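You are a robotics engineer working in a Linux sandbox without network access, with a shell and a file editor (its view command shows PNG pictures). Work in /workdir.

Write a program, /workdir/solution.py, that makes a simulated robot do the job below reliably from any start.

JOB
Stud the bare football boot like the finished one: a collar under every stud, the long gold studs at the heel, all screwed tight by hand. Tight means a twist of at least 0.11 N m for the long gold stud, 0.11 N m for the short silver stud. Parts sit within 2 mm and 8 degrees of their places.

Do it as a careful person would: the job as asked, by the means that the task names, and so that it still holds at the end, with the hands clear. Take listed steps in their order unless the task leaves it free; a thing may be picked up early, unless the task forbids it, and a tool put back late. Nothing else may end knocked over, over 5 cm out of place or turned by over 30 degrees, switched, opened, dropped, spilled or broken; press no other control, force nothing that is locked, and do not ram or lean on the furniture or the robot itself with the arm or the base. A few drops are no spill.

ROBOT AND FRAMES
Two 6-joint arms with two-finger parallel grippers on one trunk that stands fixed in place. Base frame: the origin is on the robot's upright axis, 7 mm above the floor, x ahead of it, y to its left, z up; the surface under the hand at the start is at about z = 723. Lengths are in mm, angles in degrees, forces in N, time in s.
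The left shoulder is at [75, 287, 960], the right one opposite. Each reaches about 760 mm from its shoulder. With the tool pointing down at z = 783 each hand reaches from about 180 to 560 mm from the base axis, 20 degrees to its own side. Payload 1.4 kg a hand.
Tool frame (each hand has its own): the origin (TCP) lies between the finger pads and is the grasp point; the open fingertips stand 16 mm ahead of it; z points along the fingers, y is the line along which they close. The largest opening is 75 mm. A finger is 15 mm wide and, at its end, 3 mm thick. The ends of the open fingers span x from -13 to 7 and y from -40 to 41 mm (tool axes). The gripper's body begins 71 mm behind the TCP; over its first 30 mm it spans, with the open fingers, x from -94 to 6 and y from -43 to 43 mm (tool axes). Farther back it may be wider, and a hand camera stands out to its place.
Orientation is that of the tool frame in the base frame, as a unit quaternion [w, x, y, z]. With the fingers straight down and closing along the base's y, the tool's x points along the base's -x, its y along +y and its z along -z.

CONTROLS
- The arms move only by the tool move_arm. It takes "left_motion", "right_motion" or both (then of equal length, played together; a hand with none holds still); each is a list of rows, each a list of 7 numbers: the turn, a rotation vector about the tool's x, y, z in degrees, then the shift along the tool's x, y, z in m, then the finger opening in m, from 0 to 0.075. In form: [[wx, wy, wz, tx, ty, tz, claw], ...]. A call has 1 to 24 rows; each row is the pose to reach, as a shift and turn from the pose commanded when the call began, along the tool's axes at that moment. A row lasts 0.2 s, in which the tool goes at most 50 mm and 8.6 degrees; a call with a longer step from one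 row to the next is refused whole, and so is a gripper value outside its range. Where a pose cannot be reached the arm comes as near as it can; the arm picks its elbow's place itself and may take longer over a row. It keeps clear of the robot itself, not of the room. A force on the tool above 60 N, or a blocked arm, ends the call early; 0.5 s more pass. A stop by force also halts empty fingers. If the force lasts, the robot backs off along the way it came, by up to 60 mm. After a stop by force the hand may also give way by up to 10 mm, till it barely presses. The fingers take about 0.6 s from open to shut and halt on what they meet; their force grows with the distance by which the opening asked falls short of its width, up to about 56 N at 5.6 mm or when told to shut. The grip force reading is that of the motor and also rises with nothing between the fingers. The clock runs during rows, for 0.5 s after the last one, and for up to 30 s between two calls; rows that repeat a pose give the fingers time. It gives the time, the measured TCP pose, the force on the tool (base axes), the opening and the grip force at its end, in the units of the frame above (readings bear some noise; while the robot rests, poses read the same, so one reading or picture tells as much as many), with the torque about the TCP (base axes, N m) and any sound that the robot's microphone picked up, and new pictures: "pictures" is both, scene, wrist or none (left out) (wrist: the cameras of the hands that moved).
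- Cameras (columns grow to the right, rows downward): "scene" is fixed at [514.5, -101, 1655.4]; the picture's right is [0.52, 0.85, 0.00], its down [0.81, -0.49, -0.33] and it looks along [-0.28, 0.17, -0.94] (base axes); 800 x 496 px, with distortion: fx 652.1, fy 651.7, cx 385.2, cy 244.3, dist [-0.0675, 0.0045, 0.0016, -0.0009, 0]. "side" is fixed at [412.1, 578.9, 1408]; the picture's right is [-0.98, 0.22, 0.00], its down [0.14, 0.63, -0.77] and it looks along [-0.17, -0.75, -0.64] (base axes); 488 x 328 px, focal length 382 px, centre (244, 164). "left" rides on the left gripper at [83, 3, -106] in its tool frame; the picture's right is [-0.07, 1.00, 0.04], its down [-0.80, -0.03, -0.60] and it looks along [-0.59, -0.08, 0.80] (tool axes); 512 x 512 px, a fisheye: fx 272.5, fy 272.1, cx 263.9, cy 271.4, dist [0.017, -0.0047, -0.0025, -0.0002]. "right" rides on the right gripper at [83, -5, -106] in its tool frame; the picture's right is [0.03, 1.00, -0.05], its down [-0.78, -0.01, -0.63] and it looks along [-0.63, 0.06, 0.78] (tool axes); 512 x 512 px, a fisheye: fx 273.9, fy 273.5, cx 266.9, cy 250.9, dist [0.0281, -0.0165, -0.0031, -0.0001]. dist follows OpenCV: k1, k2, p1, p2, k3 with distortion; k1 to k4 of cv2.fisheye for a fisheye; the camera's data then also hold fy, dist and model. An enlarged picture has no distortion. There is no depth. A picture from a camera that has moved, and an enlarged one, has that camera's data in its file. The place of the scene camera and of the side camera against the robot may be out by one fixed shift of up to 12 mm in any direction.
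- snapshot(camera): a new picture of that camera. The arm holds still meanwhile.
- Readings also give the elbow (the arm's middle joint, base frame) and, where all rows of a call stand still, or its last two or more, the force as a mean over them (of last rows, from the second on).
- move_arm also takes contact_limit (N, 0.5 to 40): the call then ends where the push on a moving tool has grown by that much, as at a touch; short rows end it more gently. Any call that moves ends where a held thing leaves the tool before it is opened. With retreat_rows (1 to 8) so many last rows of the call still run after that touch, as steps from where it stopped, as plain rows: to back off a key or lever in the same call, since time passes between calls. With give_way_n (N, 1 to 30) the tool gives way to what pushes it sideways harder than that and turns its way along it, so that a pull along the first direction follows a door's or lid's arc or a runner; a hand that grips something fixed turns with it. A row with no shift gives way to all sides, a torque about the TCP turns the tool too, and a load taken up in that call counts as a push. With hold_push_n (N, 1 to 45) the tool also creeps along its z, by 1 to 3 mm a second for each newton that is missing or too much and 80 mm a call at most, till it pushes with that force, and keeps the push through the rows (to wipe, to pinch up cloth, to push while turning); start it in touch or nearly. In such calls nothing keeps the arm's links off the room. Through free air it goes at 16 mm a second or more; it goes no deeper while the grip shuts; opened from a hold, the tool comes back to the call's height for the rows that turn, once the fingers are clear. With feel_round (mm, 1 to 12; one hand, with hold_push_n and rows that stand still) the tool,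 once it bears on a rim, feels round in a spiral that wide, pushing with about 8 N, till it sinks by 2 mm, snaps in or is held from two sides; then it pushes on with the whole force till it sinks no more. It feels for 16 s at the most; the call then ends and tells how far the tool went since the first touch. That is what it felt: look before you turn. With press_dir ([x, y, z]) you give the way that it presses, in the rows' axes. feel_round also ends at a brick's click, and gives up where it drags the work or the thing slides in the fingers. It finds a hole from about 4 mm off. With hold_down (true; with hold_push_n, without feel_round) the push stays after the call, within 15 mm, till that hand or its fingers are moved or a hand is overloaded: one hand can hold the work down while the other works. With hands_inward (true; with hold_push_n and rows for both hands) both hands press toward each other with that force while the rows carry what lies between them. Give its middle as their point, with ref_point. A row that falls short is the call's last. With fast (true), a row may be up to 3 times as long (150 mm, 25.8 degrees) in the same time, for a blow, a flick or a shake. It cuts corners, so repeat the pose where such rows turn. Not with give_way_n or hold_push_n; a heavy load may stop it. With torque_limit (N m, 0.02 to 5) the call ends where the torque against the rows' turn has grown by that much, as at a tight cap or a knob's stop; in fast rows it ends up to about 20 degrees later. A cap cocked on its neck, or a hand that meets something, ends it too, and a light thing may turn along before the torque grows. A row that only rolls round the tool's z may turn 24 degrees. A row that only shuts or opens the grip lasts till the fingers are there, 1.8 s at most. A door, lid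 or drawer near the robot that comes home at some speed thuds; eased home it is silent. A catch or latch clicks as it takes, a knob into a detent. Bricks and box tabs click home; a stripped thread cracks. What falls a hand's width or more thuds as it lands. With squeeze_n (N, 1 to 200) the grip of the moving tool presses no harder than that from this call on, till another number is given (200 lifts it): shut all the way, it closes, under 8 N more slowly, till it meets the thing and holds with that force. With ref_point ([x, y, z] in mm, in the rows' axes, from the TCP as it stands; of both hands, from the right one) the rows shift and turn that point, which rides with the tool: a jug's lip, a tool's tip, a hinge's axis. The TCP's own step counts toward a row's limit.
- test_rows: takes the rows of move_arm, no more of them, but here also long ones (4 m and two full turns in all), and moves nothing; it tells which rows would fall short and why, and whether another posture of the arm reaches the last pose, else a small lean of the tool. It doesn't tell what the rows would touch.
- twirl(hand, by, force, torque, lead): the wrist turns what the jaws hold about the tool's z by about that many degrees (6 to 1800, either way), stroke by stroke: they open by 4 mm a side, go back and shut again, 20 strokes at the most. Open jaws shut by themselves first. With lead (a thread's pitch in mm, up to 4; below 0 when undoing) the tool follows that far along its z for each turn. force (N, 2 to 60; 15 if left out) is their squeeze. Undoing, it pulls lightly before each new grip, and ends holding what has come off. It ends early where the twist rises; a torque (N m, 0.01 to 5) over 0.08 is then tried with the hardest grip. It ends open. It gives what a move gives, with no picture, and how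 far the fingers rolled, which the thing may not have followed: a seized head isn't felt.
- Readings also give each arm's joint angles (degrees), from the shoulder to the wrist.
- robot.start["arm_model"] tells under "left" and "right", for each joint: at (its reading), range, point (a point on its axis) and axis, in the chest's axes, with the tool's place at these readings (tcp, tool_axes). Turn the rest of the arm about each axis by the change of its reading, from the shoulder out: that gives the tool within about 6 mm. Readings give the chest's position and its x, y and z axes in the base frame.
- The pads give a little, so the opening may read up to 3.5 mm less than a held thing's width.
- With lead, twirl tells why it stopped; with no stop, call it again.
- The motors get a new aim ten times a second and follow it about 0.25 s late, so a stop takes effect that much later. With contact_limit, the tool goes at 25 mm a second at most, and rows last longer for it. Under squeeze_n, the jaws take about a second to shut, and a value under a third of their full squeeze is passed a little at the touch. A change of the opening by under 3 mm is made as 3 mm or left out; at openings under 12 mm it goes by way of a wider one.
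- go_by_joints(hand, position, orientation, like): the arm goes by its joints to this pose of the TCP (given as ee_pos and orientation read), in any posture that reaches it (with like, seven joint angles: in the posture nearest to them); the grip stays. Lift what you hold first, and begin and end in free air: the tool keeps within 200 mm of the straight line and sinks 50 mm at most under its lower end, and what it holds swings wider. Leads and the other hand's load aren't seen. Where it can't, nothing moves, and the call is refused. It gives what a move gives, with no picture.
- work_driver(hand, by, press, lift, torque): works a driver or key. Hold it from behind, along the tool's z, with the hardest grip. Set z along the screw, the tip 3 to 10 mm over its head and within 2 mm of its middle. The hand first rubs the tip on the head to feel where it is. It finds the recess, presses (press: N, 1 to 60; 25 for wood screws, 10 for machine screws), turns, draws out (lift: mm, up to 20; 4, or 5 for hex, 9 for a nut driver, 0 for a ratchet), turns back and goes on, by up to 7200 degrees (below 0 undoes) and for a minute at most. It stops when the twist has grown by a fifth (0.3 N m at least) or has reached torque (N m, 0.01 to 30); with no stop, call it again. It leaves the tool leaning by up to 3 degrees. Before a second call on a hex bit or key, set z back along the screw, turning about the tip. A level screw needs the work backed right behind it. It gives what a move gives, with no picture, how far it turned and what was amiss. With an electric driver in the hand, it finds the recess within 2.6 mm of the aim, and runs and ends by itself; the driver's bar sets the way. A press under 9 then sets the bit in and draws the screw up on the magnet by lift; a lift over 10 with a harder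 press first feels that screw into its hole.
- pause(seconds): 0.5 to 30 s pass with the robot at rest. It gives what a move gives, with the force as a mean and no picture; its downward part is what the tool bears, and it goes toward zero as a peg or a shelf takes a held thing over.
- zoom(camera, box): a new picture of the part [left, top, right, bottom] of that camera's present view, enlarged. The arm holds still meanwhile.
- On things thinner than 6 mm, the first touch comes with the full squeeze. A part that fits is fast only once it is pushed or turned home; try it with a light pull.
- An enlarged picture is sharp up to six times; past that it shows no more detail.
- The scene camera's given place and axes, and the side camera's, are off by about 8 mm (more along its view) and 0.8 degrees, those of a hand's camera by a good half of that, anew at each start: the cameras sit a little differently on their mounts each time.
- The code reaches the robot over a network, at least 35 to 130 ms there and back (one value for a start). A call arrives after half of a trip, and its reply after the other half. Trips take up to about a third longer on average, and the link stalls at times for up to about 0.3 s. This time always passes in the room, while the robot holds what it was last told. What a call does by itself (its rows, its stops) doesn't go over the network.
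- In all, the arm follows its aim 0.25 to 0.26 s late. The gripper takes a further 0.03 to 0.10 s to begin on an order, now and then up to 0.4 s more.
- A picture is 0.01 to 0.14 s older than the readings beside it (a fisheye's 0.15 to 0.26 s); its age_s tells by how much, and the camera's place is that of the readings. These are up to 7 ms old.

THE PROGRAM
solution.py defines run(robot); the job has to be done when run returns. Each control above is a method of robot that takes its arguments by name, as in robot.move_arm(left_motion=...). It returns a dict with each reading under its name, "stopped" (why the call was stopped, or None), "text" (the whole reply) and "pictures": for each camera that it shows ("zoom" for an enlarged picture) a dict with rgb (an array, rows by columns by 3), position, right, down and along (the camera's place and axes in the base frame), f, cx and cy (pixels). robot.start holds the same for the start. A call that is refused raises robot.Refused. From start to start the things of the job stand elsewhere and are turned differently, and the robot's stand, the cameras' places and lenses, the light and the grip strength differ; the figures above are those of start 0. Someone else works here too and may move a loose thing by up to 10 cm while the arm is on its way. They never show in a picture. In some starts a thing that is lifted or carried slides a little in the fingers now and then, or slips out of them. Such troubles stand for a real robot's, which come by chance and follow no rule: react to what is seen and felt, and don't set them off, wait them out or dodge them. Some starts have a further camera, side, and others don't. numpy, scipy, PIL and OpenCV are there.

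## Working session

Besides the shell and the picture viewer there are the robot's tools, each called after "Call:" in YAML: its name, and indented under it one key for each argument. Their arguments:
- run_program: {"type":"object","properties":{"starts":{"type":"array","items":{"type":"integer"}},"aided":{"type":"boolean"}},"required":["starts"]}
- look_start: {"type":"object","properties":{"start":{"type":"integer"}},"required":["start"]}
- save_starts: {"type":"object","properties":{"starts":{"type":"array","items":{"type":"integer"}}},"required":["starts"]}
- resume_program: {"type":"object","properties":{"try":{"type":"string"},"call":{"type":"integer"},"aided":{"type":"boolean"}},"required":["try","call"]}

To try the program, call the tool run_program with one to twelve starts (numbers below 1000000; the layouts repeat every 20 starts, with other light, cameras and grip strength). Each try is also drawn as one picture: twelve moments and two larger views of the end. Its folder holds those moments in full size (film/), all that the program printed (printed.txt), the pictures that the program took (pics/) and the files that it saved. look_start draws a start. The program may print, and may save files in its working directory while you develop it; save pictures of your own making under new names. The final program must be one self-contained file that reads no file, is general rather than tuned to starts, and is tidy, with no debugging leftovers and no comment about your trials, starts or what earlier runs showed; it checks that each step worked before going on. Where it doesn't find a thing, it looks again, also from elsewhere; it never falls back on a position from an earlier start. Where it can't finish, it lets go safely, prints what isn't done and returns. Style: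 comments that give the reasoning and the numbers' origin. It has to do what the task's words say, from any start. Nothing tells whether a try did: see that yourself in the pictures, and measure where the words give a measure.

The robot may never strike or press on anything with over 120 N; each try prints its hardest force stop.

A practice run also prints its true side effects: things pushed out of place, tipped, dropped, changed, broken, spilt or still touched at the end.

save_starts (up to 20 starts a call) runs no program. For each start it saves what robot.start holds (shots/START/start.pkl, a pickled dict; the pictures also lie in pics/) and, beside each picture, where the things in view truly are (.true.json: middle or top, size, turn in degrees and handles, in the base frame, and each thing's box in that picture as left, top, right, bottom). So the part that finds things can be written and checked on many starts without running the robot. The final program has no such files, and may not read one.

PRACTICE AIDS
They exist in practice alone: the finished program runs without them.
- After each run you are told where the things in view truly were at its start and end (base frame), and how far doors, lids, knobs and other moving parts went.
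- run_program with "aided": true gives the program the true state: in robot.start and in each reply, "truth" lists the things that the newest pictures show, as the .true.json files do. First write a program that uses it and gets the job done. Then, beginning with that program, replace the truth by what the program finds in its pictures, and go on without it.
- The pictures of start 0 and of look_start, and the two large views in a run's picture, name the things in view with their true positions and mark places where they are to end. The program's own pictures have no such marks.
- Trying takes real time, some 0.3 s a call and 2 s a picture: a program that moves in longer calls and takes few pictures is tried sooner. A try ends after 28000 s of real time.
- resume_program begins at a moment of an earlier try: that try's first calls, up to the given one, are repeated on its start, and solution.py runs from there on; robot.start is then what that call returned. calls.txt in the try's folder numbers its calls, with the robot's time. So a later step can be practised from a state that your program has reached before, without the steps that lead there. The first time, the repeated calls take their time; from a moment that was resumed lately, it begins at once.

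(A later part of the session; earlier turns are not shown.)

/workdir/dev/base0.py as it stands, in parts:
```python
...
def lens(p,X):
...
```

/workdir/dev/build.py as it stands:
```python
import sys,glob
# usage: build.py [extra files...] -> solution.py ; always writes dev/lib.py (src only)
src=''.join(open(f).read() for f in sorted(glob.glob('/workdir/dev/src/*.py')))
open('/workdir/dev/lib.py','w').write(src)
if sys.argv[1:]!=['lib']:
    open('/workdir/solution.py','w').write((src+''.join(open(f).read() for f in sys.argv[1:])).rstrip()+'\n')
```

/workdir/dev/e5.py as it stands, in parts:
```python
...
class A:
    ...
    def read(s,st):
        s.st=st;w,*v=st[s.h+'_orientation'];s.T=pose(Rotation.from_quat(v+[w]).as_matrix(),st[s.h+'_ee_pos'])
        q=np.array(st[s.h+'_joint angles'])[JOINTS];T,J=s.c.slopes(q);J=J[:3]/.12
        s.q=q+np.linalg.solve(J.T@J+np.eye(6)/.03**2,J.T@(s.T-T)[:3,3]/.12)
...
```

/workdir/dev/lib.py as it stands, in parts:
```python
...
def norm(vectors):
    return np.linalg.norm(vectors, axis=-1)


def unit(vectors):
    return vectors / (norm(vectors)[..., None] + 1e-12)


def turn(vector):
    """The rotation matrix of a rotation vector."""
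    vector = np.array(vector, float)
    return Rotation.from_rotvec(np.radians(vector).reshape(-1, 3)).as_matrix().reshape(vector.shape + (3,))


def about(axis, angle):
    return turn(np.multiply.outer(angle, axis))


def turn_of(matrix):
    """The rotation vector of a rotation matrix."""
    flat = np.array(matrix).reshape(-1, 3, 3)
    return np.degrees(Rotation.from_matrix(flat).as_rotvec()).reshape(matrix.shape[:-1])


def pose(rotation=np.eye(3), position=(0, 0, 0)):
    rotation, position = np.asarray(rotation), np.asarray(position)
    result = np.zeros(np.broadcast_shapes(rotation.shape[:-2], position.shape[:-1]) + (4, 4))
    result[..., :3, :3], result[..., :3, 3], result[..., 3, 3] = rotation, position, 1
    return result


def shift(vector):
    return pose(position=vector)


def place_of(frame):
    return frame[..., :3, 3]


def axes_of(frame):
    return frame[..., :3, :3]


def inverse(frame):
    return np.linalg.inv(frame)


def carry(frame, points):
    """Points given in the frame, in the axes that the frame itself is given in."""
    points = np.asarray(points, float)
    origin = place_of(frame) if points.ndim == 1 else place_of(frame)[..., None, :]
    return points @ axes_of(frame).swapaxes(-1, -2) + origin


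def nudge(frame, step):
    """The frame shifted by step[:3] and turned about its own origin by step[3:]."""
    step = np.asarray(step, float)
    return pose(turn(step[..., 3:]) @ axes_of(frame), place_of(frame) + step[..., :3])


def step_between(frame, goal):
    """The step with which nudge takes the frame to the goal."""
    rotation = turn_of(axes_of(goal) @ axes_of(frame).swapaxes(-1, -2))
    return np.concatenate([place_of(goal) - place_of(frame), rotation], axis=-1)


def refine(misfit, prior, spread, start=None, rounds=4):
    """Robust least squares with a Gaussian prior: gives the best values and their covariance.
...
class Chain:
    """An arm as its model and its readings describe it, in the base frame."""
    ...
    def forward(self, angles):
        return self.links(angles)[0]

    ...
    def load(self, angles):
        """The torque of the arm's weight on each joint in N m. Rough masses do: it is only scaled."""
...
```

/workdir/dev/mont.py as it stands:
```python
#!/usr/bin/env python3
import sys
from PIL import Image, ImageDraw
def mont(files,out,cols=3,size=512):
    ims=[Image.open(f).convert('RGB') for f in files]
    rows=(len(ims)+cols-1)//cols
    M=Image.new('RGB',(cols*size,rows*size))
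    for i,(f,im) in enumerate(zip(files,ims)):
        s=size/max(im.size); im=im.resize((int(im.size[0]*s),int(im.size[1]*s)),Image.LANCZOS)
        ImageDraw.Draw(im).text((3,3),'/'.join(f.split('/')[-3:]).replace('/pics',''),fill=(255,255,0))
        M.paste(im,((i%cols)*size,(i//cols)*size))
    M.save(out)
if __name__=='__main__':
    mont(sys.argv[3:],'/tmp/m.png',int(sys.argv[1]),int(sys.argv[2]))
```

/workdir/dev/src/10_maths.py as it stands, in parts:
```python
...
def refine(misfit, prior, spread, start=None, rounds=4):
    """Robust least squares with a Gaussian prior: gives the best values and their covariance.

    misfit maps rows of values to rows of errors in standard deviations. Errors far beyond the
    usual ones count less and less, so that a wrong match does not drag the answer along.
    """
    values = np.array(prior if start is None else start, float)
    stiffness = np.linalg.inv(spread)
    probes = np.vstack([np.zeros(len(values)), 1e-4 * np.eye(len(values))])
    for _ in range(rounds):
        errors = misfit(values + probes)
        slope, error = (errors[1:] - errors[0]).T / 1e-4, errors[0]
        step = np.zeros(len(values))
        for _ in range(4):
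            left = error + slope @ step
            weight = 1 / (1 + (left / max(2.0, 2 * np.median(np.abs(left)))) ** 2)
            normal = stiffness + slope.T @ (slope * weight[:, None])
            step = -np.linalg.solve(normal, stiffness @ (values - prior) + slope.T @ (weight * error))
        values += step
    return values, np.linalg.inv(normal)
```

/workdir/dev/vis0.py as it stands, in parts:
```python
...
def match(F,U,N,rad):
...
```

```bash
cd /workdir; cat > dev/src/20_shapes.py <<'E'
# ---------------------------------------------------------------------------------------------
# The work as a model. The board's frame has its origin in the middle of the board's top, X away
# from the robot and Y to its left. All things share one size factor, which is measured anew
# each time; lengths in this frame are those of a board 620 mm long. The figures come from
# photogrammetry with the hand cameras.
# ---------------------------------------------------------------------------------------------


class Solid:
    """A convex body: its faces hide things, and its edges are what a picture shows of it."""

    def __init__(self, corners):
        hull = ConvexHull(corners)
        face, corner = np.nonzero(hull.neighbors > np.arange(len(hull.neighbors))[:, None])
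        sides = hull.equations[np.c_[face, hull.neighbors[face, corner]]]
        flatness = (sides[:, 0, :3] * sides[:, 1, :3]).sum(1)
        real = flatness < 0.99999
        self.ends = hull.points[hull.simplices[face[:, None], (corner[:, None] + [1, 2]) % 3]][real]
        self.sides, self.sharp = sides[real], flatness[real] < 0.6
        self.planes = np.unique(hull.equations.round(5), axis=0)

    def edges(self, eye, count, creases):
        """Evenly spread points on the edges that the eye sees, and the way outward across them."""
        facing = self.sides @ np.r_[eye, 1] > 0
        seen = (facing[:, 0] != facing[:, 1]) | (facing.all(1) & self.sharp & creases)
        start, along = self.ends[seen, 0], self.ends[seen, 1] - self.ends[seen, 0]
        across = np.cross(along, unit(start - eye))
        across[(across * self.sides[seen, :, :3].sum(1)).sum(1) < 0] *= -1
        marks = np.r_[0, np.cumsum(norm(across))]
        spots = (np.arange(count) + 0.5) * marks[-1] / count
        edge = np.searchsorted(marks, spots) - 1
        share = (spots - marks[edge]) / norm(across[edge])
        return start[edge] + share[:, None] * along[edge], unit(across[edge])

    def hides(self, eye, points, grown):
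        """Which points' lines of sight pass through the body, once it has grown by so much."""
        near = points @ self.planes[:, :3].T + self.planes[:, 3] - grown
        rise = self.planes @ np.r_[eye, 1] - grown - near + 1e-12
        enter = np.where(rise < 0, -near / rise, 0).max(1)
        leave = np.where(rise > 0, -near / rise, 1).min(1)
        return np.maximum(enter, 0) < leave


def lathe(profile, sides=32):
    """A turned body about z from (radius, height) pairs; with six sides, a corner lies along x."""
    spokes = about(Z, np.arange(sides) * 360 / sides) @ X
    return Solid(np.vstack([radius * spokes + height * Z for radius, height in profile]))


def block(xs, ys, zs):
    return Solid(np.array(list(itertools.product(xs, ys, zs)), float))


class Shape:
    """Solids that make one thing. Its tone weighs red, green and blue so that it stands out
    bright; bare metal mirrors its surroundings and has none, but shows its creases."""

    def __init__(self, name, solids, tone=None, dots=32):
        self.name, self.solids, self.tone, self.dots = name, solids, tone, dots
        corners = np.vstack([solid.ends[:, 0] for solid in solids])
        self.bottom, self.top = corners[:, 2].min(), corners[:, 2].max()
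        self.middle = (corners.min(0) + corners.max(0)) / 2


ORANGE, BRASS, DARK = np.float32([[1, -1.2, 0], [0.75, 0, -1], [-0.4, -0.4, -0.2]])
HEX_FLATS, HEX_CORNERS, HEX_LENGTH, THREAD_LENGTH = 12.0, 13.86, 7.5, 7.0


def stud_shape(name, height):
    """A stud stands along z; its origin lies in the face of the hexagon that meets the collar."""
    return Shape(name, [lathe([(HEX_CORNERS / 2, 0), (HEX_CORNERS / 2, HEX_LENGTH)], 6),
                        lathe([(5.6, HEX_LENGTH), (4.5, height - 1), (3.7, height)]),
                        lathe([(2.4, -THREAD_LENGTH), (2.4, 0)])])


GOLD, SILVER = stud_shape("long gold stud", 18.5), stud_shape("short silver stud", 13.5)
COLLAR = Shape("collar", [lathe([(8.9, 0), (8.9, 4.4), (7.6, 8.7)])], ORANGE)
BUSH = Shape("bush", [lathe([(4.55, 0), (4.55, 3.8), (3.9, 4.4)])], BRASS)
RACK_HOLE = Shape("hole", [lathe([(2.8, -0.01), (2.8, 0)])], DARK, 16)

TABLE_Z = -8.7
SOCKETS = np.array([[72.9 + side * half, y, 149.1] for side in (1, -1)
                    for half, y in ((20.85, -52.0), (29.1, -173.8), (26.2, -221.95))])
FINISHED_SOCKETS = SOCKETS + 305.0 * Y
PEGS = np.array([[x, 14.3 + 53.2 * k, 6.0] for x in (-104.55, -51.35) for k in range(3)])
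RACK_HOLES = np.array([[-82.5, -58.3 - 44.5 * k, 12.0] for k in range(6)])


class Thing:
    """A shape at a pose in the board's frame."""

    def __init__(self, shape, frame):
        self.shape, self.frame = shape, frame

    @property
    def middle(self):
        return carry(self.frame, self.shape.middle)


E
cat > dev/src/30_pictures.py <<'E'
# ---------------------------------------------------------------------------------------------
# Pictures: finding the model's edges in them
# ---------------------------------------------------------------------------------------------


class Picture:
    """A picture with its lens. Whoever takes it sets its frame (the camera in the board's frame)
    and its screens (things that may hide others)."""

    def __init__(self, data):
        self.rgb = cv2.GaussianBlur(np.float32(data["rgb"]), (0, 0), 0.7)
        self.size = np.array(self.rgb.shape[1::-1])
        self.focal = np.array([data["f"], data.get("fy", data["f"])])
        self.centre = np.array([data["cx"], data["cy"]]) - 0.5  # the data count from a pixel's corner
        self.model, self.dist = data.get("model"), np.array(data.get("dist", np.zeros(5)), float)
        axes = np.array([data["right"], data["down"], data["along"]]).T
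        self.reported = pose(turn(turn_of(axes)), data["position"])
        self.frame, self.screens = self.reported, []

    def pixels(self, points, frame=None):
        """Where points show, by OpenCV's lens models."""
        local = carry(inverse(self.frame if frame is None else frame), points)
        flat, depth, k = local[..., :2], local[..., 2:], self.dist
        if self.model == "fisheye":
            angle = np.arctan2(norm(flat)[..., None], depth)
            flat = unit(flat) * angle * np.polyval([k[3], k[2], k[1], k[0], 1], angle ** 2)
        else:
            flat = flat / np.maximum(depth, 1)
            square = (flat ** 2).sum(-1, keepdims=True)
            radial = np.polyval([k[4], k[1], k[0], 1], square)
            flat = flat * (radial + 2 * (flat @ k[[3, 2]])[..., None]) + square * k[[3, 2]]
        return flat * self.focal + self.centre

    def rays(self, pixels):
        """The directions in which pixels look."""
        matrix = np.diag([*self.focal, 1])
        matrix[:2, 2] = self.centre
        undistort = cv2.fisheye.undistortPoints if self.model == "fisheye" else cv2.undistortPoints
        flat = undistort(np.array(pixels, float).reshape(-1, 1, 2), matrix, self.dist)[:, 0]
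        return unit(np.c_[flat, np.ones(len(flat))]) @ axes_of(self.frame).T

    def grain(self, point):
        """Pixels to the millimetre at a point."""
        return self.focal[0] / norm(point - place_of(self.frame))

    def shows(self, points):
        pixels = self.pixels(points)
        shown = ((pixels > 4) & (pixels < self.size - 5)).all(1)
        for screen in self.screens:
            back = inverse(screen.frame)
            for solid in screen.shape.solids:
                shown &= ~solid.hides(carry(back, place_of(self.frame)), carry(back, points), 0.5)
        return shown

    def colours(self, pixels):
        flat = np.float32(pixels).reshape(-1, pixels.shape[-2], 2)
        found = cv2.remap(self.rgb, flat, None, cv2.INTER_LINEAR, borderMode=cv2.BORDER_REPLICATE)
        return found.reshape(pixels.shape[:-1] + (3,))

    def outline(self, thing, density=1):
        """The thing's visible edges: points in its own frame, their pixels and the normals there."""
        shape, eye = thing.shape, carry(inverse(thing.frame), place_of(self.frame))
        edges = [solid.edges(eye, shape.dots * density, shape.tone is None) for solid in shape.solids]
        points, across = map(np.vstack, zip(*edges))
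        keep = self.shows(carry(thing.frame, points))
        for solid in shape.solids:
            keep &= ~solid.hides(eye, points, -0.05)
        points, across = points[keep], across[keep]
        pixels = self.pixels(carry(thing.frame, points))
        along = self.pixels(carry(thing.frame, points + 0.01 * np.cross(across, unit(points - eye)))) - pixels
        return points, pixels, unit(np.c_[-along[:, 1], along[:, 0]])

    def edge_offsets(self, pixels, normals, reach, tone):
        """How far along each normal the best edge lies, to a fraction of a pixel; NaN for none."""
        steps = np.arange(-reach - 2, reach + 2.01, 0.25)
        profile = self.colours(pixels[:, None] + normals[:, None] * steps[:, None])
        fall, steps = profile[:, :-8] - profile[:, 8:], steps[4:-4]
        fall = norm(fall) if tone is None else fall @ tone
        peak = (fall / (1 + (steps / reach) ** 2)).argmax(1)
        height = fall[np.arange(len(peak)), peak]
        weight = np.maximum(fall - 0.6 * height[:, None], 1e-9) * (np.abs(steps - steps[peak, None]) < 2.5)
        found = (height > 4) & (np.abs(steps[peak]) < reach + 0.5)  # grain makes steps of 3 grey levels
        return np.where(found, weight @ steps / weight.sum(1), np.nan)

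    def best_match(self, things, radius):
        """Slides the outlines of the things (one thing, in several poses) over the picture by up
        to radius mm. Gives the share of the best outline that lies on edges, its thing and its shift."""
        outlines = [(thing, *self.outline(thing)[1:]) for thing in things]
        outlines = [outline for outline in outlines if len(outline[1]) >= 10]
        if not outlines:
            return 0.0, things[0], np.zeros(2)
        pixels, tone = np.vstack([outline[1] for outline in outlines]), things[0].shape.tone
        zoom = min(2.0, 48 / np.ptp(pixels, axis=0).max())  # coarse enough to forgive a pose 5 degrees out
        span = int(radius * self.grain(things[0].middle) * zoom) + 1
        corner = np.floor(pixels.min(0) - (span + 3) / zoom)
        size = (pixels.max(0) + (span + 3) / zoom - corner).astype(int)
        patch = cv2.warpAffine(self.rgb, np.c_[np.eye(2), -corner], tuple(size), borderMode=cv2.BORDER_REPLICATE)
        patch = cv2.GaussianBlur(cv2.resize(patch, None, fx=zoom, fy=zoom, interpolation=cv2.INTER_AREA), (0, 0), 0.6)
        down, right = np.gradient(patch if tone is None else (patch @ tone)[..., None], axis=(0, 1))
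        strength = np.hypot(norm(down), norm(right))
        scale = cv2.dilate(strength, np.ones((3, 3))) + 2
        maps = []
        for cos, sin, _ in about(Z, np.arange(16) * 22.5) @ X:
            fall = -cos * right - sin * down
            agreement = (norm(fall) if tone is None else fall[..., 0]) - norm(cos * down - sin * right)
            maps.append(np.maximum(agreement, 0) / scale)
        windows = np.lib.stride_tricks.sliding_window_view(np.float32(maps), (2 * span + 1,) * 2, axis=(1, 2))
        best = (0.0, things[0], np.zeros(2))
        for thing, pixels, normals in outlines:
            columns, rows = np.rint((pixels - corner + 0.5) * zoom - 0.5 - span).astype(int).T
            ways = np.rint(np.degrees(np.arctan2(normals[:, 1], normals[:, 0])) / 22.5).astype(int) % 16
            scores = windows[ways, rows, columns].mean(0)
            if scores.max() > best[0]:
                row, column = np.unravel_index(scores.argmax(), scores.shape)
                best = (float(scores.max()), thing, (np.array([column, row]) - span) / zoom)
        return best

    def sight(self, thing, radius):
        """The pixel of a thing's middle, from its whole outline; None if it is not seen within radius mm."""
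        _, pixels, normals = self.outline(thing)
        if len(pixels) < 0.5 * thing.shape.dots or np.ptp(pixels, axis=0).min() < 2.5:
            return None
        moved = self.best_match([thing], radius)[2]
        reach = max(1.5, np.ptp(pixels, axis=0).max() / 30)
        offsets = self.edge_offsets(pixels + moved, normals, reach, thing.shape.tone)
        found = np.isfinite(offsets)
        if found.mean() < 0.6:
            return None
        slopes = np.c_[normals, np.ones(len(normals))][found] * 6 / reach  # a shift, and a swelling by blur
        offsets = offsets[found] * 6 / reach
        fit, spread = refine(lambda rows: rows @ slopes.T - offsets, np.zeros(3),
                             np.diag([4, 4, 0.1]) * reach ** 2, rounds=2)
        if (np.abs(slopes @ fit - offsets) < 2.5).sum() < 0.6 * len(pixels) or np.trace(spread) > (reach / 6) ** 2:
            return None
        return self.pixels(thing.middle) + moved + fit[:2]

    def slid(self, thing, moved, plane):
        """The thing shifted within a plane (given by its normal) so that its image moves so far."""
        eye, ray = place_of(self.frame), self.rays(self.pixels(thing.middle) + moved)[0]
        goal = eye + ray * ((thing.middle - eye) @ plane) / (ray @ plane)
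        return Thing(thing.shape, shift(goal - thing.middle) @ thing.frame)

    def orange_spots(self):
        """The middles of the orange patches. Gold and wood have under 1.5 times as much red as green."""
        red, green, blue = np.moveaxis(self.rgb, 2, 0)
        mask = (red + 5 > 1.5 * (green + 5)) & (red > 1.9 * blue) & (red > 45)
        mask = cv2.morphologyEx(np.uint8(mask), cv2.MORPH_CLOSE, np.ones((3, 3)))
        _, _, stats, middles = cv2.connectedComponentsWithStats(mask)
        return middles[1:][stats[1:, cv2.CC_STAT_AREA] > 12]


def fit_pose(pictures, thing, doubt, reaches=(1.0, 0.6, 0.3, 0.2)):
    """Pulls a thing's outline onto the edges in the pictures.

    doubt holds the standard deviations of its pose, as a shift along and a turn about its own axes.
    Gives the thing as fitted and the share of its outline that was found.
    """
    values, share = np.zeros(6), 0.0
    for reach in reaches:
        matches, dots = [], 0
        for picture in pictures:
            points, pixels, normals = picture.outline(Thing(thing.shape, thing.frame @ nudge(pose(), values)), 3)
            if len(points):
                grain, dots = picture.grain(thing.middle), dots + len(points)
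                offsets = picture.edge_offsets(pixels, normals, max(1.2, reach * grain), thing.shape.tone)
                found = np.isfinite(offsets)
                edges = pixels + normals * offsets[:, None]
                matches.append((picture, points[found], edges[found], normals[found] / max(0.4, reach * grain / 3)))
        if sum(len(match[1]) for match in matches) < 15:
            return thing, 0.0

        def misfit(rows):
            frames = thing.frame @ nudge(pose(), rows)
            return np.hstack([((picture.pixels(carry(frames, points)) - edges) * normals).sum(-1)
                              for picture, points, edges, normals in matches])

        values = refine(misfit, np.zeros(6), np.diag(np.square(doubt, dtype=float)), values, rounds=2)[0]
        share = (np.abs(misfit(values[None])) < 2).sum() / dots
    return Thing(thing.shape, thing.frame @ nudge(pose(), values)), share


E
cat > dev/src/45_calibration.py <<'E'
# ---------------------------------------------------------------------------------------------
# Calibration: where the board, the cameras and the fingers truly are
# ---------------------------------------------------------------------------------------------

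HANDS = ("left", "right")
PAD_CORNER = np.array([5.0, 0, 16])  # the fingertips' corner on the camera's side: the grip frame's origin


class Calibration:
    """A Kalman filter over all that lies between the motors' readings and the pictures.

    Every sighting of a known mark improves it. What it cannot foresee (the gears' play) is kept
    as a slack of each joint that is forgotten as that joint moves on.
    """

    SLACK = np.array([0.09, 0.06, 0.05, 0.08, 0.13, 0.15])  # about the half play of each gear

    def __init__(self, start):
        chest = np.round(start["chest position"])  # the trunk is fixed; the fraction is noise
        self.chains = {hand: Chain(start["arm_model"][hand], chest) for hand in HANDS}
        self.mounts = {name: Picture(start["pictures"][name]).reported for name in (*HANDS, "scene")}
        # Means and standard deviations; those of the cameras and joints follow the robot's description.
        priors = {"board": ([460, 0, 738, 0, 0, 0], [100, 100, 10, 0.2, 0.2, 20]), "scale": ([1], [0.03]),
                  "scene": ([0] * 6, [10, 10, 12, 0.8, 0.8, 0.8])}
        for hand in HANDS:
            self.mounts[hand] = inverse(self.chains[hand].tool) @ self.mounts[hand]
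            priors[hand] = ([0] * 6, [4, 4, 4, 0.5, 0.5, 0.5])
            priors[hand, "zero"] = ([0] * 6, [2] * 6)
            priors[hand, "sag"] = ([0, 0.035, 0.04, 0.3, 0.15, 0], [0.01, 0.03, 0.05, 0.15, 0.15, 0.15])
            priors[hand, "slack"] = ([0] * 6, self.SLACK)
        ends = np.cumsum([len(mean) for mean, _ in priors.values()])
        self.index = {key: np.arange(end - len(priors[key][0]), end) for key, end in zip(priors, ends)}
        self.values, doubts = (np.concatenate(column).astype(float) for column in zip(*priors.values()))
        self.spread = np.diag(doubts ** 2)

    def get(self, key, values=None):
        return (self.values if values is None else values)[..., self.index[key]]

    @property
    def scale(self):
        return self.get("scale")[0]

    def on_board(self, frame, values=None):
        """A pose of the base frame, in the board's frame."""
        local = inverse(nudge(pose(), self.get("board", values))) @ frame
        return pose(axes_of(local), place_of(local) / self.get("scale", values))

    def on_base(self, frame):
        return nudge(pose(), self.get("board")) @ pose(axes_of(frame), place_of(frame) * self.scale)

    def bend(self, hand, angles, values=None):
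        """How far each joint truly stands beyond its reading."""
        return (self.get((hand, "zero"), values) + self.get((hand, "slack"), values)
                + self.get((hand, "sag"), values) * self.chains[hand].load(angles))

    def grip(self, hand, angles, values=None):
        """The grip frame at these joint readings."""
        tool = self.chains[hand].forward(angles + self.bend(hand, angles, values))
        return self.on_board(tool @ shift(PAD_CORNER), values)

    def solve(self, hand, grips):
        """The joint readings that give these grip frames."""
        angles = self.chains[hand].solve(self.on_base(grips) @ shift(-PAD_CORNER))
        return angles - self.bend(hand, angles - self.bend(hand, angles))

    def camera(self, name, angles=None, values=None):
        mount = self.mounts[name] @ nudge(pose(), self.get(name, values))
        if name in HANDS:
            mount = self.chains[name].forward(angles + self.bend(name, angles, values)) @ mount
        return self.on_board(mount, values)

    def doubt(self, name, angles, point):
        """The standard deviation of a point's place, as seen from that camera."""
        probes = self.values + np.linalg.cholesky(self.spread).T * 1e-3
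        seen = carry(inverse(self.camera(name, angles, probes)), point)
        return np.linalg.norm(seen - carry(inverse(self.camera(name, angles)), point)) * 1e3

    def moved(self, hand, travel):
        index, kept = self.index[hand, "slack"], np.exp(-np.abs(travel) / 2 - 0.02)
        self.values[index] *= kept
        self.spread[index] *= kept[:, None]
        self.spread[:, index] *= kept
        self.spread[index, index] += self.SLACK ** 2 * (1 - kept ** 2)

    def loosen_board(self, distance):
        """Allows for the board having slid that far on the table."""
        index = self.index["board"][[0, 1, 5]]
        self.spread[index, index] += np.square([distance, distance, distance / 5])

    def learn(self, misfit):
        self.values, spread = refine(misfit, self.values, self.spread)
        self.spread = (spread + spread.T) / 2

    def learn_marks(self, name, angles, picture, points, pixels, errors):
        """Takes in that these points of the board show at these pixels, give or take the errors."""
        def misfit(rows):
            off = picture.pixels(points, self.camera(name, angles, rows)) - pixels
            return (off / errors[:, None]).reshape(len(rows), -1)

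        self.learn(misfit)
        picture.frame = self.camera(name, angles)

    def find_board(self, name, angles, picture, collars):
        """Finds the board wherever it lies, by the pattern of its orange collars (their middles)."""
        spots = picture.orange_spots()
        if len(spots) < 7:
            return False
        picture.frame = self.camera(name, angles)
        eye, rays, best = place_of(picture.frame), picture.rays(spots), (6.0, None)
        # Each guess turns the board and slides it till one collar lies on the ray of one spot.
        for yaw, collar in itertools.product(range(-48, 49, 3), collars):
            hits = eye + rays * ((collar[2] - eye[2]) / np.minimum(rays[:, 2:], -0.05))
            guesses = pose(about(Z, yaw), (hits - about(Z, yaw) @ collar) * [1, 1, 0])
            sights = unit(carry(guesses, collars) - eye)
            guess = ((sights @ rays.T).max(2) > np.cos(0.05)).sum(1).argmax()
            sight = sights[guess]
            for tolerance in (0.05, 0.03, 0.02):  # radians; the camera may be turned by some degrees
                nearest = (sight @ rays.T).argmax(1)
                gaps = norm(sight - rays[nearest])
                paired = (gaps < tolerance) & ((sight @ rays.T).argmax(0)[nearest] == np.arange(len(sight)))
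                if paired.sum() < 5:
                    break
                sight = Rotation.align_vectors(rays[nearest[paired]], sight[paired])[0].apply(sight)
            score = (1 - gaps[paired] / 0.04).sum()
            if score > best[0]:
                best = (score, guesses[guess], paired, nearest[paired])
        if best[1] is None:
            return False
        _, guess, paired, nearest = best
        self.values[self.index["board"]] = step_between(pose(), self.on_base(guess))
        self.loosen_board(30)
        self.learn_marks(name, angles, picture, collars[paired], spots[nearest], 2 * picture.grain(collars[paired]))
        return True


E
python3 dev/build.py lib; cat > dev/u2.py <<'E'
from lib import *
import pickle,json,glob,time,sys,os
np.set_printoptions(precision=2,suppress=True,linewidth=170)
def data(f):
    p=json.load(open(f[:-4]+'.json'));p['rgb']=cv2.imread(f)[:,:,::-1].copy();return p
def start(s): return pickle.load(open(f'/workdir/shots/{s}/start.pkl','rb'))
def truth(s):
    T={}
    for f in glob.glob(f'/workdir/shots/{s%20}/pics/*.true.json'):
        for t in json.load(open(f))['things']: T[(t['name'],tuple(t['centre']))]=t
    return list(T.values())
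def board(s):
    T=truth(s);g=lambda n:[t for t in T if t['name'].startswith(n)]
    b=g('boot work')[0];d=np.array(g('finished')[0]['centre'])-g('bare')[0]['centre']
    return np.array([*b['centre'][:2],g('bare')[0]['foot_top_z'][0],0,0,np.degrees(np.arctan2(d[1],d[0]))-90]),b['size'][0]/620
def draw(p,things,half=None,size=512,centre=None):
    c=p.pixels(things[0].middle if centre is None else centre) if half else p.size/2;h=half*p.grain(things[0].middle if centre is None else centre) if half else p.size.max()/2;k=size/2/h
    im=cv2.warpAffine(p.rgb,np.c_[k*np.eye(2),size/2-k*c],(size,size),flags=cv2.INTER_CUBIC);im=np.uint8(255*(np.clip(im,0,255)/255)**.75)[:,:,::-1].copy()
    for t in things:
        for u in p.outline(t,2)[1]: cv2.circle(im,tuple(np.int32(((u-c)*k+size/2)*16)),12,(255,0,255),-1,cv2.LINE_AA,4)
    return im
def show(ims,cols=3,f='/tmp/m.png'):
    ims=list(ims);ims+=[ims[0]*0]*(-len(ims)%cols);cv2.imwrite(f,np.vstack([np.hstack(ims[i:i+cols]) for i in range(0,len(ims),cols)]))
E
cat > dev/t1.py <<'E'
from u2 import *
MARKS=[Thing(COLLAR,shift(p)) for p in [*PEGS,*FINISHED_SOCKETS]]+[Thing(BUSH,shift(p)) for p in SOCKETS]+[Thing(RACK_HOLE,shift(p)) for p in RACK_HOLES]
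COL=np.array([m.middle for m in MARKS[:12]])
def absorb(cal,name,q,p,verbose=False):
    p.frame=cal.camera(name,q);d0=cal.doubt(name,q,np.zeros(3))
    if d0>8 and not cal.find_board(name,q,p,COL):
        if verbose: print(name,'no board',d0)
        return 0
    S=[(m.middle,p.sight(m,min(8,1.5+3*cal.doubt(name,q,m.middle)))) for m in MARKS];S=[s for s in S if s[1] is not None]
    if not S: return 0
    P,U=map(np.array,zip(*S));e0=norm(p.pixels(P)-U)/p.grain(P)
    cal.learn_marks(name,q,p,P,U,np.hypot(.15,.07*p.grain(P)));p.S=(P,U)
    if verbose: print(name,len(S),'doubt %.1f'%d0,'before mm %.2f'%np.median(e0),'after px',np.percentile(norm(p.pixels(P)-U),[50,90,100]),'scale %.4f'%cal.scale)
    return len(S)
def calibrate(run,s,verbose=False):
    st=start(s);cal=Calibration(st);pics={};last={}
    for f in sorted(glob.glob(f'runs/{run}_start{s}/pics/*.png'),key=lambda f:(f.split('/')[-1][:3],'scene' not in f)):
        k,name=f.split('/')[-1][:-4].split('_');p=Picture(data(f))
        if name=='side': continue
        if name=='zoom':
            for n,l in last.items():
                if norm(place_of(l.reported)-place_of(p.reported))<1: p.frame=l.frame;p.name=n;p.q=l.q;pics[k+'_zoom']=p
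            continue
        q=None
        if name in HANDS: q=cal.chains[name].solve(p.reported@inverse(cal.mounts[name]));cal.moved(name,np.full(6,99))
        if q is not None and np.isnan(q[0]): continue
        p.name=name;p.q=q;p.n=absorb(cal,name,q,p,verbose);pics[k+'_'+name]=last[name]=p
    return cal,pics
if __name__=='__main__':
    t=time.time();cal,pics=calibrate('006',int(sys.argv[1]),True);print(time.time()-t,cal.get('board'),board(int(sys.argv[1])))
    for k in cal.index: print(k,cal.get(k),np.sqrt(np.diag(cal.spread))[cal.index[k]])
E
dev/py dev/t1.py 0 | awk 'NR<14||(NR>24&&NR<36)||NR>46'
```

```text
scene 23 doubt 146.8 before mm 2.29 after px [0.19 0.32 0.47] scale 0.9717
left 18 doubt 46.0 before mm 2.16 after px [0.19 0.41 0.66] scale 0.9735
right 21 doubt 48.4 before mm 1.13 after px [0.16 0.28 0.99] scale 0.9724
left 15 doubt 23.7 before mm 1.91 after px [0.17 0.3  0.42] scale 0.9789
left no board 16.930616553449827
left no board 17.046738044496024
left 15 doubt 13.8 before mm 2.94 after px [0.19 0.41 0.45] scale 0.9787
left 11 doubt 4.3 before mm 7.21 after px [0.2  0.31 0.33] scale 0.9958
left 21 doubt 4.1 before mm 8.47 after px [ 0.14  1.14 11.9 ] scale 1.0056
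left 16 doubt 2.5 before mm 3.90 after px [0.14 0.27 0.6 ] scale 1.0129
left 24 doubt 2.7 before mm 3.19 after px [0.25 0.47 0.5 ] scale 1.0129
left 12 doubt 2.1 before mm 1.75 after px [0.16 0.26 0.64] scale 1.0142
left 11 doubt 2.1 before mm 0.43 after px [0.4  0.88 0.88] scale 1.0140
left 22 doubt 1.8 before mm 2.62 after px [0.19 0.35 0.63] scale 1.0189
left 17 doubt 1.7 before mm 1.47 after px [0.13 0.28 0.46] scale 1.0187
left 16 doubt 1.8 before mm 1.93 after px [0.18 0.38 0.41] scale 1.0198
right 18 doubt 19.0 before mm 1.84 after px [0.15 0.42 0.89] scale 1.0198
right 19 doubt 5.6 before mm 5.88 after px [0.14 0.37 0.54] scale 1.0199
right 22 doubt 3.3 before mm 3.75 after px [0.2  0.5  1.27] scale 1.0198
right 20 doubt 2.6 before mm 1.55 after px [0.16 0.31 0.68] scale 1.0192
right 21 doubt 2.3 before mm 1.39 after px [0.09 0.19 0.24] scale 1.0192
right 17 doubt 2.2 before mm 5.45 after px [0.13 0.28 0.45] scale 1.0196
right 20 doubt 2.3 before mm 2.10 after px [0.1  0.68 1.49] scale 1.0193
right 21 doubt 2.0 before mm 2.20 after px [0.13 0.26 0.41] scale 1.0190
right 8 doubt 1.7 before mm 0.54 after px [0.14 0.21 0.24] scale 1.0198
right 19 doubt 1.8 before mm 0.73 after px [0.18 0.25 0.55] scale 1.0198
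right 6 doubt 1.9 before mm 1.73 after px [0.19 0.39 0.52] scale 1.0197
4.671923875808716 [433.6   36.83 731.93   0.2    0.65  -8.67] (array([433.  ,  44.  , 732.  ,   0.  ,   0.  ,  -7.22]), 1.017741935483871)
board [433.6   36.83 731.93   0.2    0.65  -8.67] [5.24 5.77 1.36 0.05 0.06 0.89]
scale [1.02] [0.]
scene [ 0.98 -0.68 -8.74  0.53 -0.53  0.47] [9.49 9.07 3.33 0.07 0.26 0.74]
left [ 3.66  2.6  -0.44  0.11  0.14 -0.22] [1.02 0.45 0.31 0.05 0.28 0.37]
('left', 'zero') [-1.61 -0.34 -0.29  1.19 -0.8   1.38] [1.06 0.16 0.35 0.24 0.06 0.47]
('left', 'sag') [0.   0.05 0.05 0.47 0.49 0.  ] [0.01 0.01 0.04 0.08 0.13 0.15]
('left', 'slack') [0.14 0.02 0.02 0.05 0.16 0.29] [0.05 0.04 0.04 0.06 0.07 0.07]
right [ 3.15  2.16 -5.44  0.01  0.09 -0.15] [1.06 0.52 0.32 0.06 0.29 0.36]
('right', 'zero') [-2.12  0.15 -0.41  1.79 -1.66 -0.94] [0.89 0.12 0.34 0.22 0.06 0.47]
('right', 'sag') [ 0.    0.04  0.04  0.34  0.2  -0.  ] [0.01 0.01 0.04 0.08 0.14 0.15]
('right', 'slack') [-0.09 -0.04 -0.01  0.    0.08 -0.16] [0.05 0.04 0.04 0.05 0.1  0.07]
```

```bash
cd /workdir; python3 - <<'E'
f='dev/src/45_calibration.py';s=open(f).read()
s=s.replace("""        self.spread = np.diag(doubts ** 2)

""","""        self.spread = np.diag(doubts ** 2)
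        self.prior, self.lessons = (self.values.copy(), self.spread.copy()), []

""")
s=s.replace("""        self.values, spread = refine(misfit, self.values, self.spread)
        self.spread = (spread + spread.T) / 2
""","""        self.values, self.spread = refine(misfit, self.values, self.spread)
        if self.lessons is None:
            return
        # The first pictures are weighed at poor guesses, so all are weighed anew at the best one.
        self.lessons.append(misfit)
        best, (self.values, self.spread) = self.values, map(np.copy, self.prior)
        for lesson in self.lessons:
            for hand in HANDS:
                self.moved(hand, np.full(6, 90.0))
            self.values, self.spread = refine(lesson, self.values, self.spread, best, rounds=1)
""")
open(f,'w').write(s)
f='dev/src/10_maths.py';s=open(f).read()
s=s.replace("    return values, np.linalg.inv(normal)\n","    spread = np.linalg.inv(normal)\n    return values, (spread + spread.T) / 2\n")
open(f,'w').write(s)
E
python3 dev/build.py lib; for s in 0 2 10 16; do dev/py dev/t1.py $s > /tmp/o; grep before /tmp/o | awk '{printf "%s ",$7}'; echo; tail -12 /tmp/o | grep -v slack; done; dev/py dev/mont.py 3 512 runs/006_start0/pics/0{15,19,21,60,62,64}_zoom.png
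```

```text
2.28 1.72 1.60 6.35 1.60 4.26 4.32 2.99 3.42 0.31 0.59 2.19 0.72 1.53 3.59 3.24 2.30 4.20 2.18 0.75 1.90 2.38 2.29 1.70 1.75 2.52 4.55 3.35 1.36 1.89 4.78 2.88 2.14 0.80 1.13 0.44 2.82 1.44 0.98 2.67 1.08 3.08 2.01 0.49 0.44 0.79 1.88 
5.619339942932129 [424.53  45.19 734.68   0.23   0.62  -7.23] (array([433.  ,  44.  , 732.  ,   0.  ,   0.  ,  -7.22]), 1.017741935483871)
board [424.53  45.19 734.68   0.23   0.62  -7.23] [0.43 0.45 1.02 0.04 0.05 0.05]
scale [1.02] [0.]
scene [ -9.25   4.4  -12.25   0.5   -0.62   0.13] [0.86 0.99 0.93 0.07 0.06 0.05]
left [ 3.88  3.09 -0.46  0.07  0.07 -0.22] [1.03 0.4  0.3  0.05 0.28 0.38]
('left', 'zero') [-0.28 -0.57 -0.5   1.6  -0.76  1.34] [0.05 0.14 0.34 0.21 0.06 0.47]
('left', 'sag') [0.   0.06 0.05 0.47 0.54 0.  ] [0.01 0.01 0.04 0.07 0.13 0.15]
right [ 3.15  2.69 -5.92 -0.03  0.1  -0.13] [1.07 0.48 0.3  0.06 0.29 0.36]
('right', 'zero') [-0.73 -0.   -0.57  2.05 -1.64 -0.98] [0.06 0.11 0.33 0.18 0.06 0.47]
('right', 'sag') [0.   0.04 0.04 0.41 0.22 0.  ] [0.01 0.01 0.04 0.08 0.14 0.15]
5.02 2.74 1.42 3.81 2.94 9.62 1.51 1.46 0.76 1.55 3.05 2.26 1.59 6.63 1.32 1.62 1.26 2.79 1.12 2.18 1.92 2.60 0.54 1.72 0.90 2.20 2.35 1.01 1.22 3.63 2.95 0.97 1.17 2.33 2.14 3.07 1.23 3.17 2.68 1.68 1.34 1.14 1.37 2.50 0.52 
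5.664485454559326 [394.67 -27.51 731.99   0.08   0.96 -12.2 ] (array([400.  , -24.  , 735.  ,   0.  ,   0.  , -11.27]), 1.0064516129032257)
board [394.67 -27.51 731.99   0.08   0.96 -12.2 ] [0.43 0.43 0.9  0.05 0.05 0.05]
scale [1.01] [0.]
scene [-12.2   -3.67   8.44   0.11   1.51   1.14] [1.19 1.07 0.9  0.07 0.08 0.06]
left [ 6.22  0.08 -3.04 -0.28  0.14 -0.24] [1.1  0.5  0.34 0.05 0.31 0.35]
('left', 'zero') [ 1.26  0.16 -0.26 -0.95  1.41  0.67] [0.05 0.15 0.34 0.19 0.07 0.47]
('left', 'sag') [0.   0.04 0.04 0.26 0.39 0.  ] [0.01 0.01 0.05 0.08 0.14 0.15]
right [ 0.08  2.22  1.84 -0.4   0.2   0.09] [1.01 0.38 0.27 0.06 0.31 0.36]
('right', 'zero') [-0.57  0.54 -0.1   0.94  0.29 -0.67] [0.06 0.09 0.31 0.18 0.06 0.47]
('right', 'sag') [0.   0.03 0.08 0.35 0.27 0.  ] [0.01 0.01 0.04 0.07 0.13 0.15]
4.40 1.60 1.58 3.37 3.73 1.57 2.69 1.06 0.94 6.40 2.58 8.42 1.84 2.48 11.27 
left 14 doubt 9.4 before mm 3.37 after px [0.17 0.49 8.47] scale 0.9642
left 19 doubt 2.7 before mm 3.73 after px [0.13 0.34 2.02] scale 0.9597
left 21 doubt 2.9 before mm 1.57 after px [0.23 0.51 0.84] scale 0.9595
left 13 doubt 2.3 before mm 2.69 after px [0.21 0.52 1.41] scale 0.9614
left 21 doubt 2.1 before mm 1.06 after px [0.25 0.53 0.97] scale 0.9655
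left 20 doubt 1.9 before mm 0.94 after px [0.14 0.34 1.57] scale 0.9663
left 6 doubt 2.3 before mm 6.40 after px [0.14 1.08 1.87] scale 0.9680
left 15 doubt 2.0 before mm 2.58 after px [0.1  0.46 2.4 ] scale 0.9677
left 10 doubt 2.1 before mm 8.42 after px [ 0.53  2.55 11.79] scale 0.9731
left 19 doubt 2.0 before mm 1.84 after px [0.16 0.34 0.81] scale 0.9731
left 18 doubt 2.0 before mm 2.48 after px [0.26 0.44 2.67] scale 0.9703
left 4 doubt 2.0 before mm 11.27 after px [0.59 2.51 3.26] scale 0.9689
3.62 2.92 2.00 5.99 14.23 7.60 2.91 1.32 4.68 4.11 4.35 3.97 2.78 3.04 0.99 0.68 0.28 4.67 1.33 2.61 3.13 1.70 5.01 4.22 7.66 2.21 5.22 0.54 2.32 0.91 1.15 1.93 1.92 0.41 2.10 0.84 2.18 1.02 8.90 3.19 0.95 4.19 
4.394973278045654 [420.33 136.63 733.03  -0.12   0.93   5.81] (array([431.  , 140.  , 739.  ,   0.  ,   0.  ,   6.34]), 1.011290322580645)
board [420.33 136.63 733.03  -0.12   0.93   5.81] [0.52 0.57 1.05 0.05 0.06 0.05]
scale [1.02] [0.]
scene [11.25 -4.03 10.36 -0.41 -0.75  0.8 ] [1.22 1.2  0.9  0.08 0.08 0.06]
left [-0.02 -2.07 -3.46 -0.13  0.15  0.39] [1.1  0.48 0.36 0.06 0.31 0.35]
('left', 'zero') [ 0.73  1.   -0.79  1.58  0.71 -3.  ] [0.06 0.14 0.35 0.21 0.07 0.47]
('left', 'sag') [ 0.    0.03  0.02  0.67  0.4  -0.  ] [0.01 0.01 0.04 0.08 0.13 0.15]
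right [1.95 4.28 1.85 0.07 0.22 0.06] [1.02 0.59 0.38 0.07 0.32 0.35]
('right', 'zero') [-0.45  0.24  0.37  1.82 -0.35 -0.65] [0.06 0.14 0.39 0.22 0.07 0.47]
('right', 'sag') [0.   0.05 0.06 0.19 0.33 0.  ] [0.01 0.01 0.04 0.09 0.14 0.15]Traceback (most recent call last):
  File "/workdir/dev/t1.py", line 30, in <module>
    t=time.time();cal,pics=calibrate('006',int(sys.argv[1]),True);print(time.time()-t,cal.get('board'),board(int(sys.argv[1])))
                           ~~~~~~~~~^^^^^^^^^^^^^^^^^^^^^^^^^^^^^
  File "/workdir/dev/t1.py", line 27, in calibrate
    p.name=name;p.q=q;p.n=absorb(cal,name,q,p,verbose);pics[k+'_'+name]=last[name]=p
                          ~~~~~~^^^^^^^^^^^^^^^^^^^^^^
  File "/workdir/dev/t1.py", line 9, in absorb
    S=[(m.middle,p.sight(m,min(8,1.5+3*cal.doubt(name,q,m.middle)))) for m in MARKS];S=[s for s in S if s[1] is not None]
                 ~~~~~~~^^^^^^^^^^^^^^^^^^^^^^^^^^^^^^^^^^^^^^^^^^^
  File "/workdir/dev/lib.py", line 325, in sight
    moved = self.best_match([thing], radius)[2]
            ~~~~~~~~~~~~~~~^^^^^^^^^^^^^^^^^
  File "/workdir/dev/lib.py", line 314, in best_match
    scores = windows[ways, rows, columns].mean(0)
             ~~~~~~~^^^^^^^^^^^^^^^^^^^^^
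IndexError: index 52 is out of bounds for axis 1 with size 52
```

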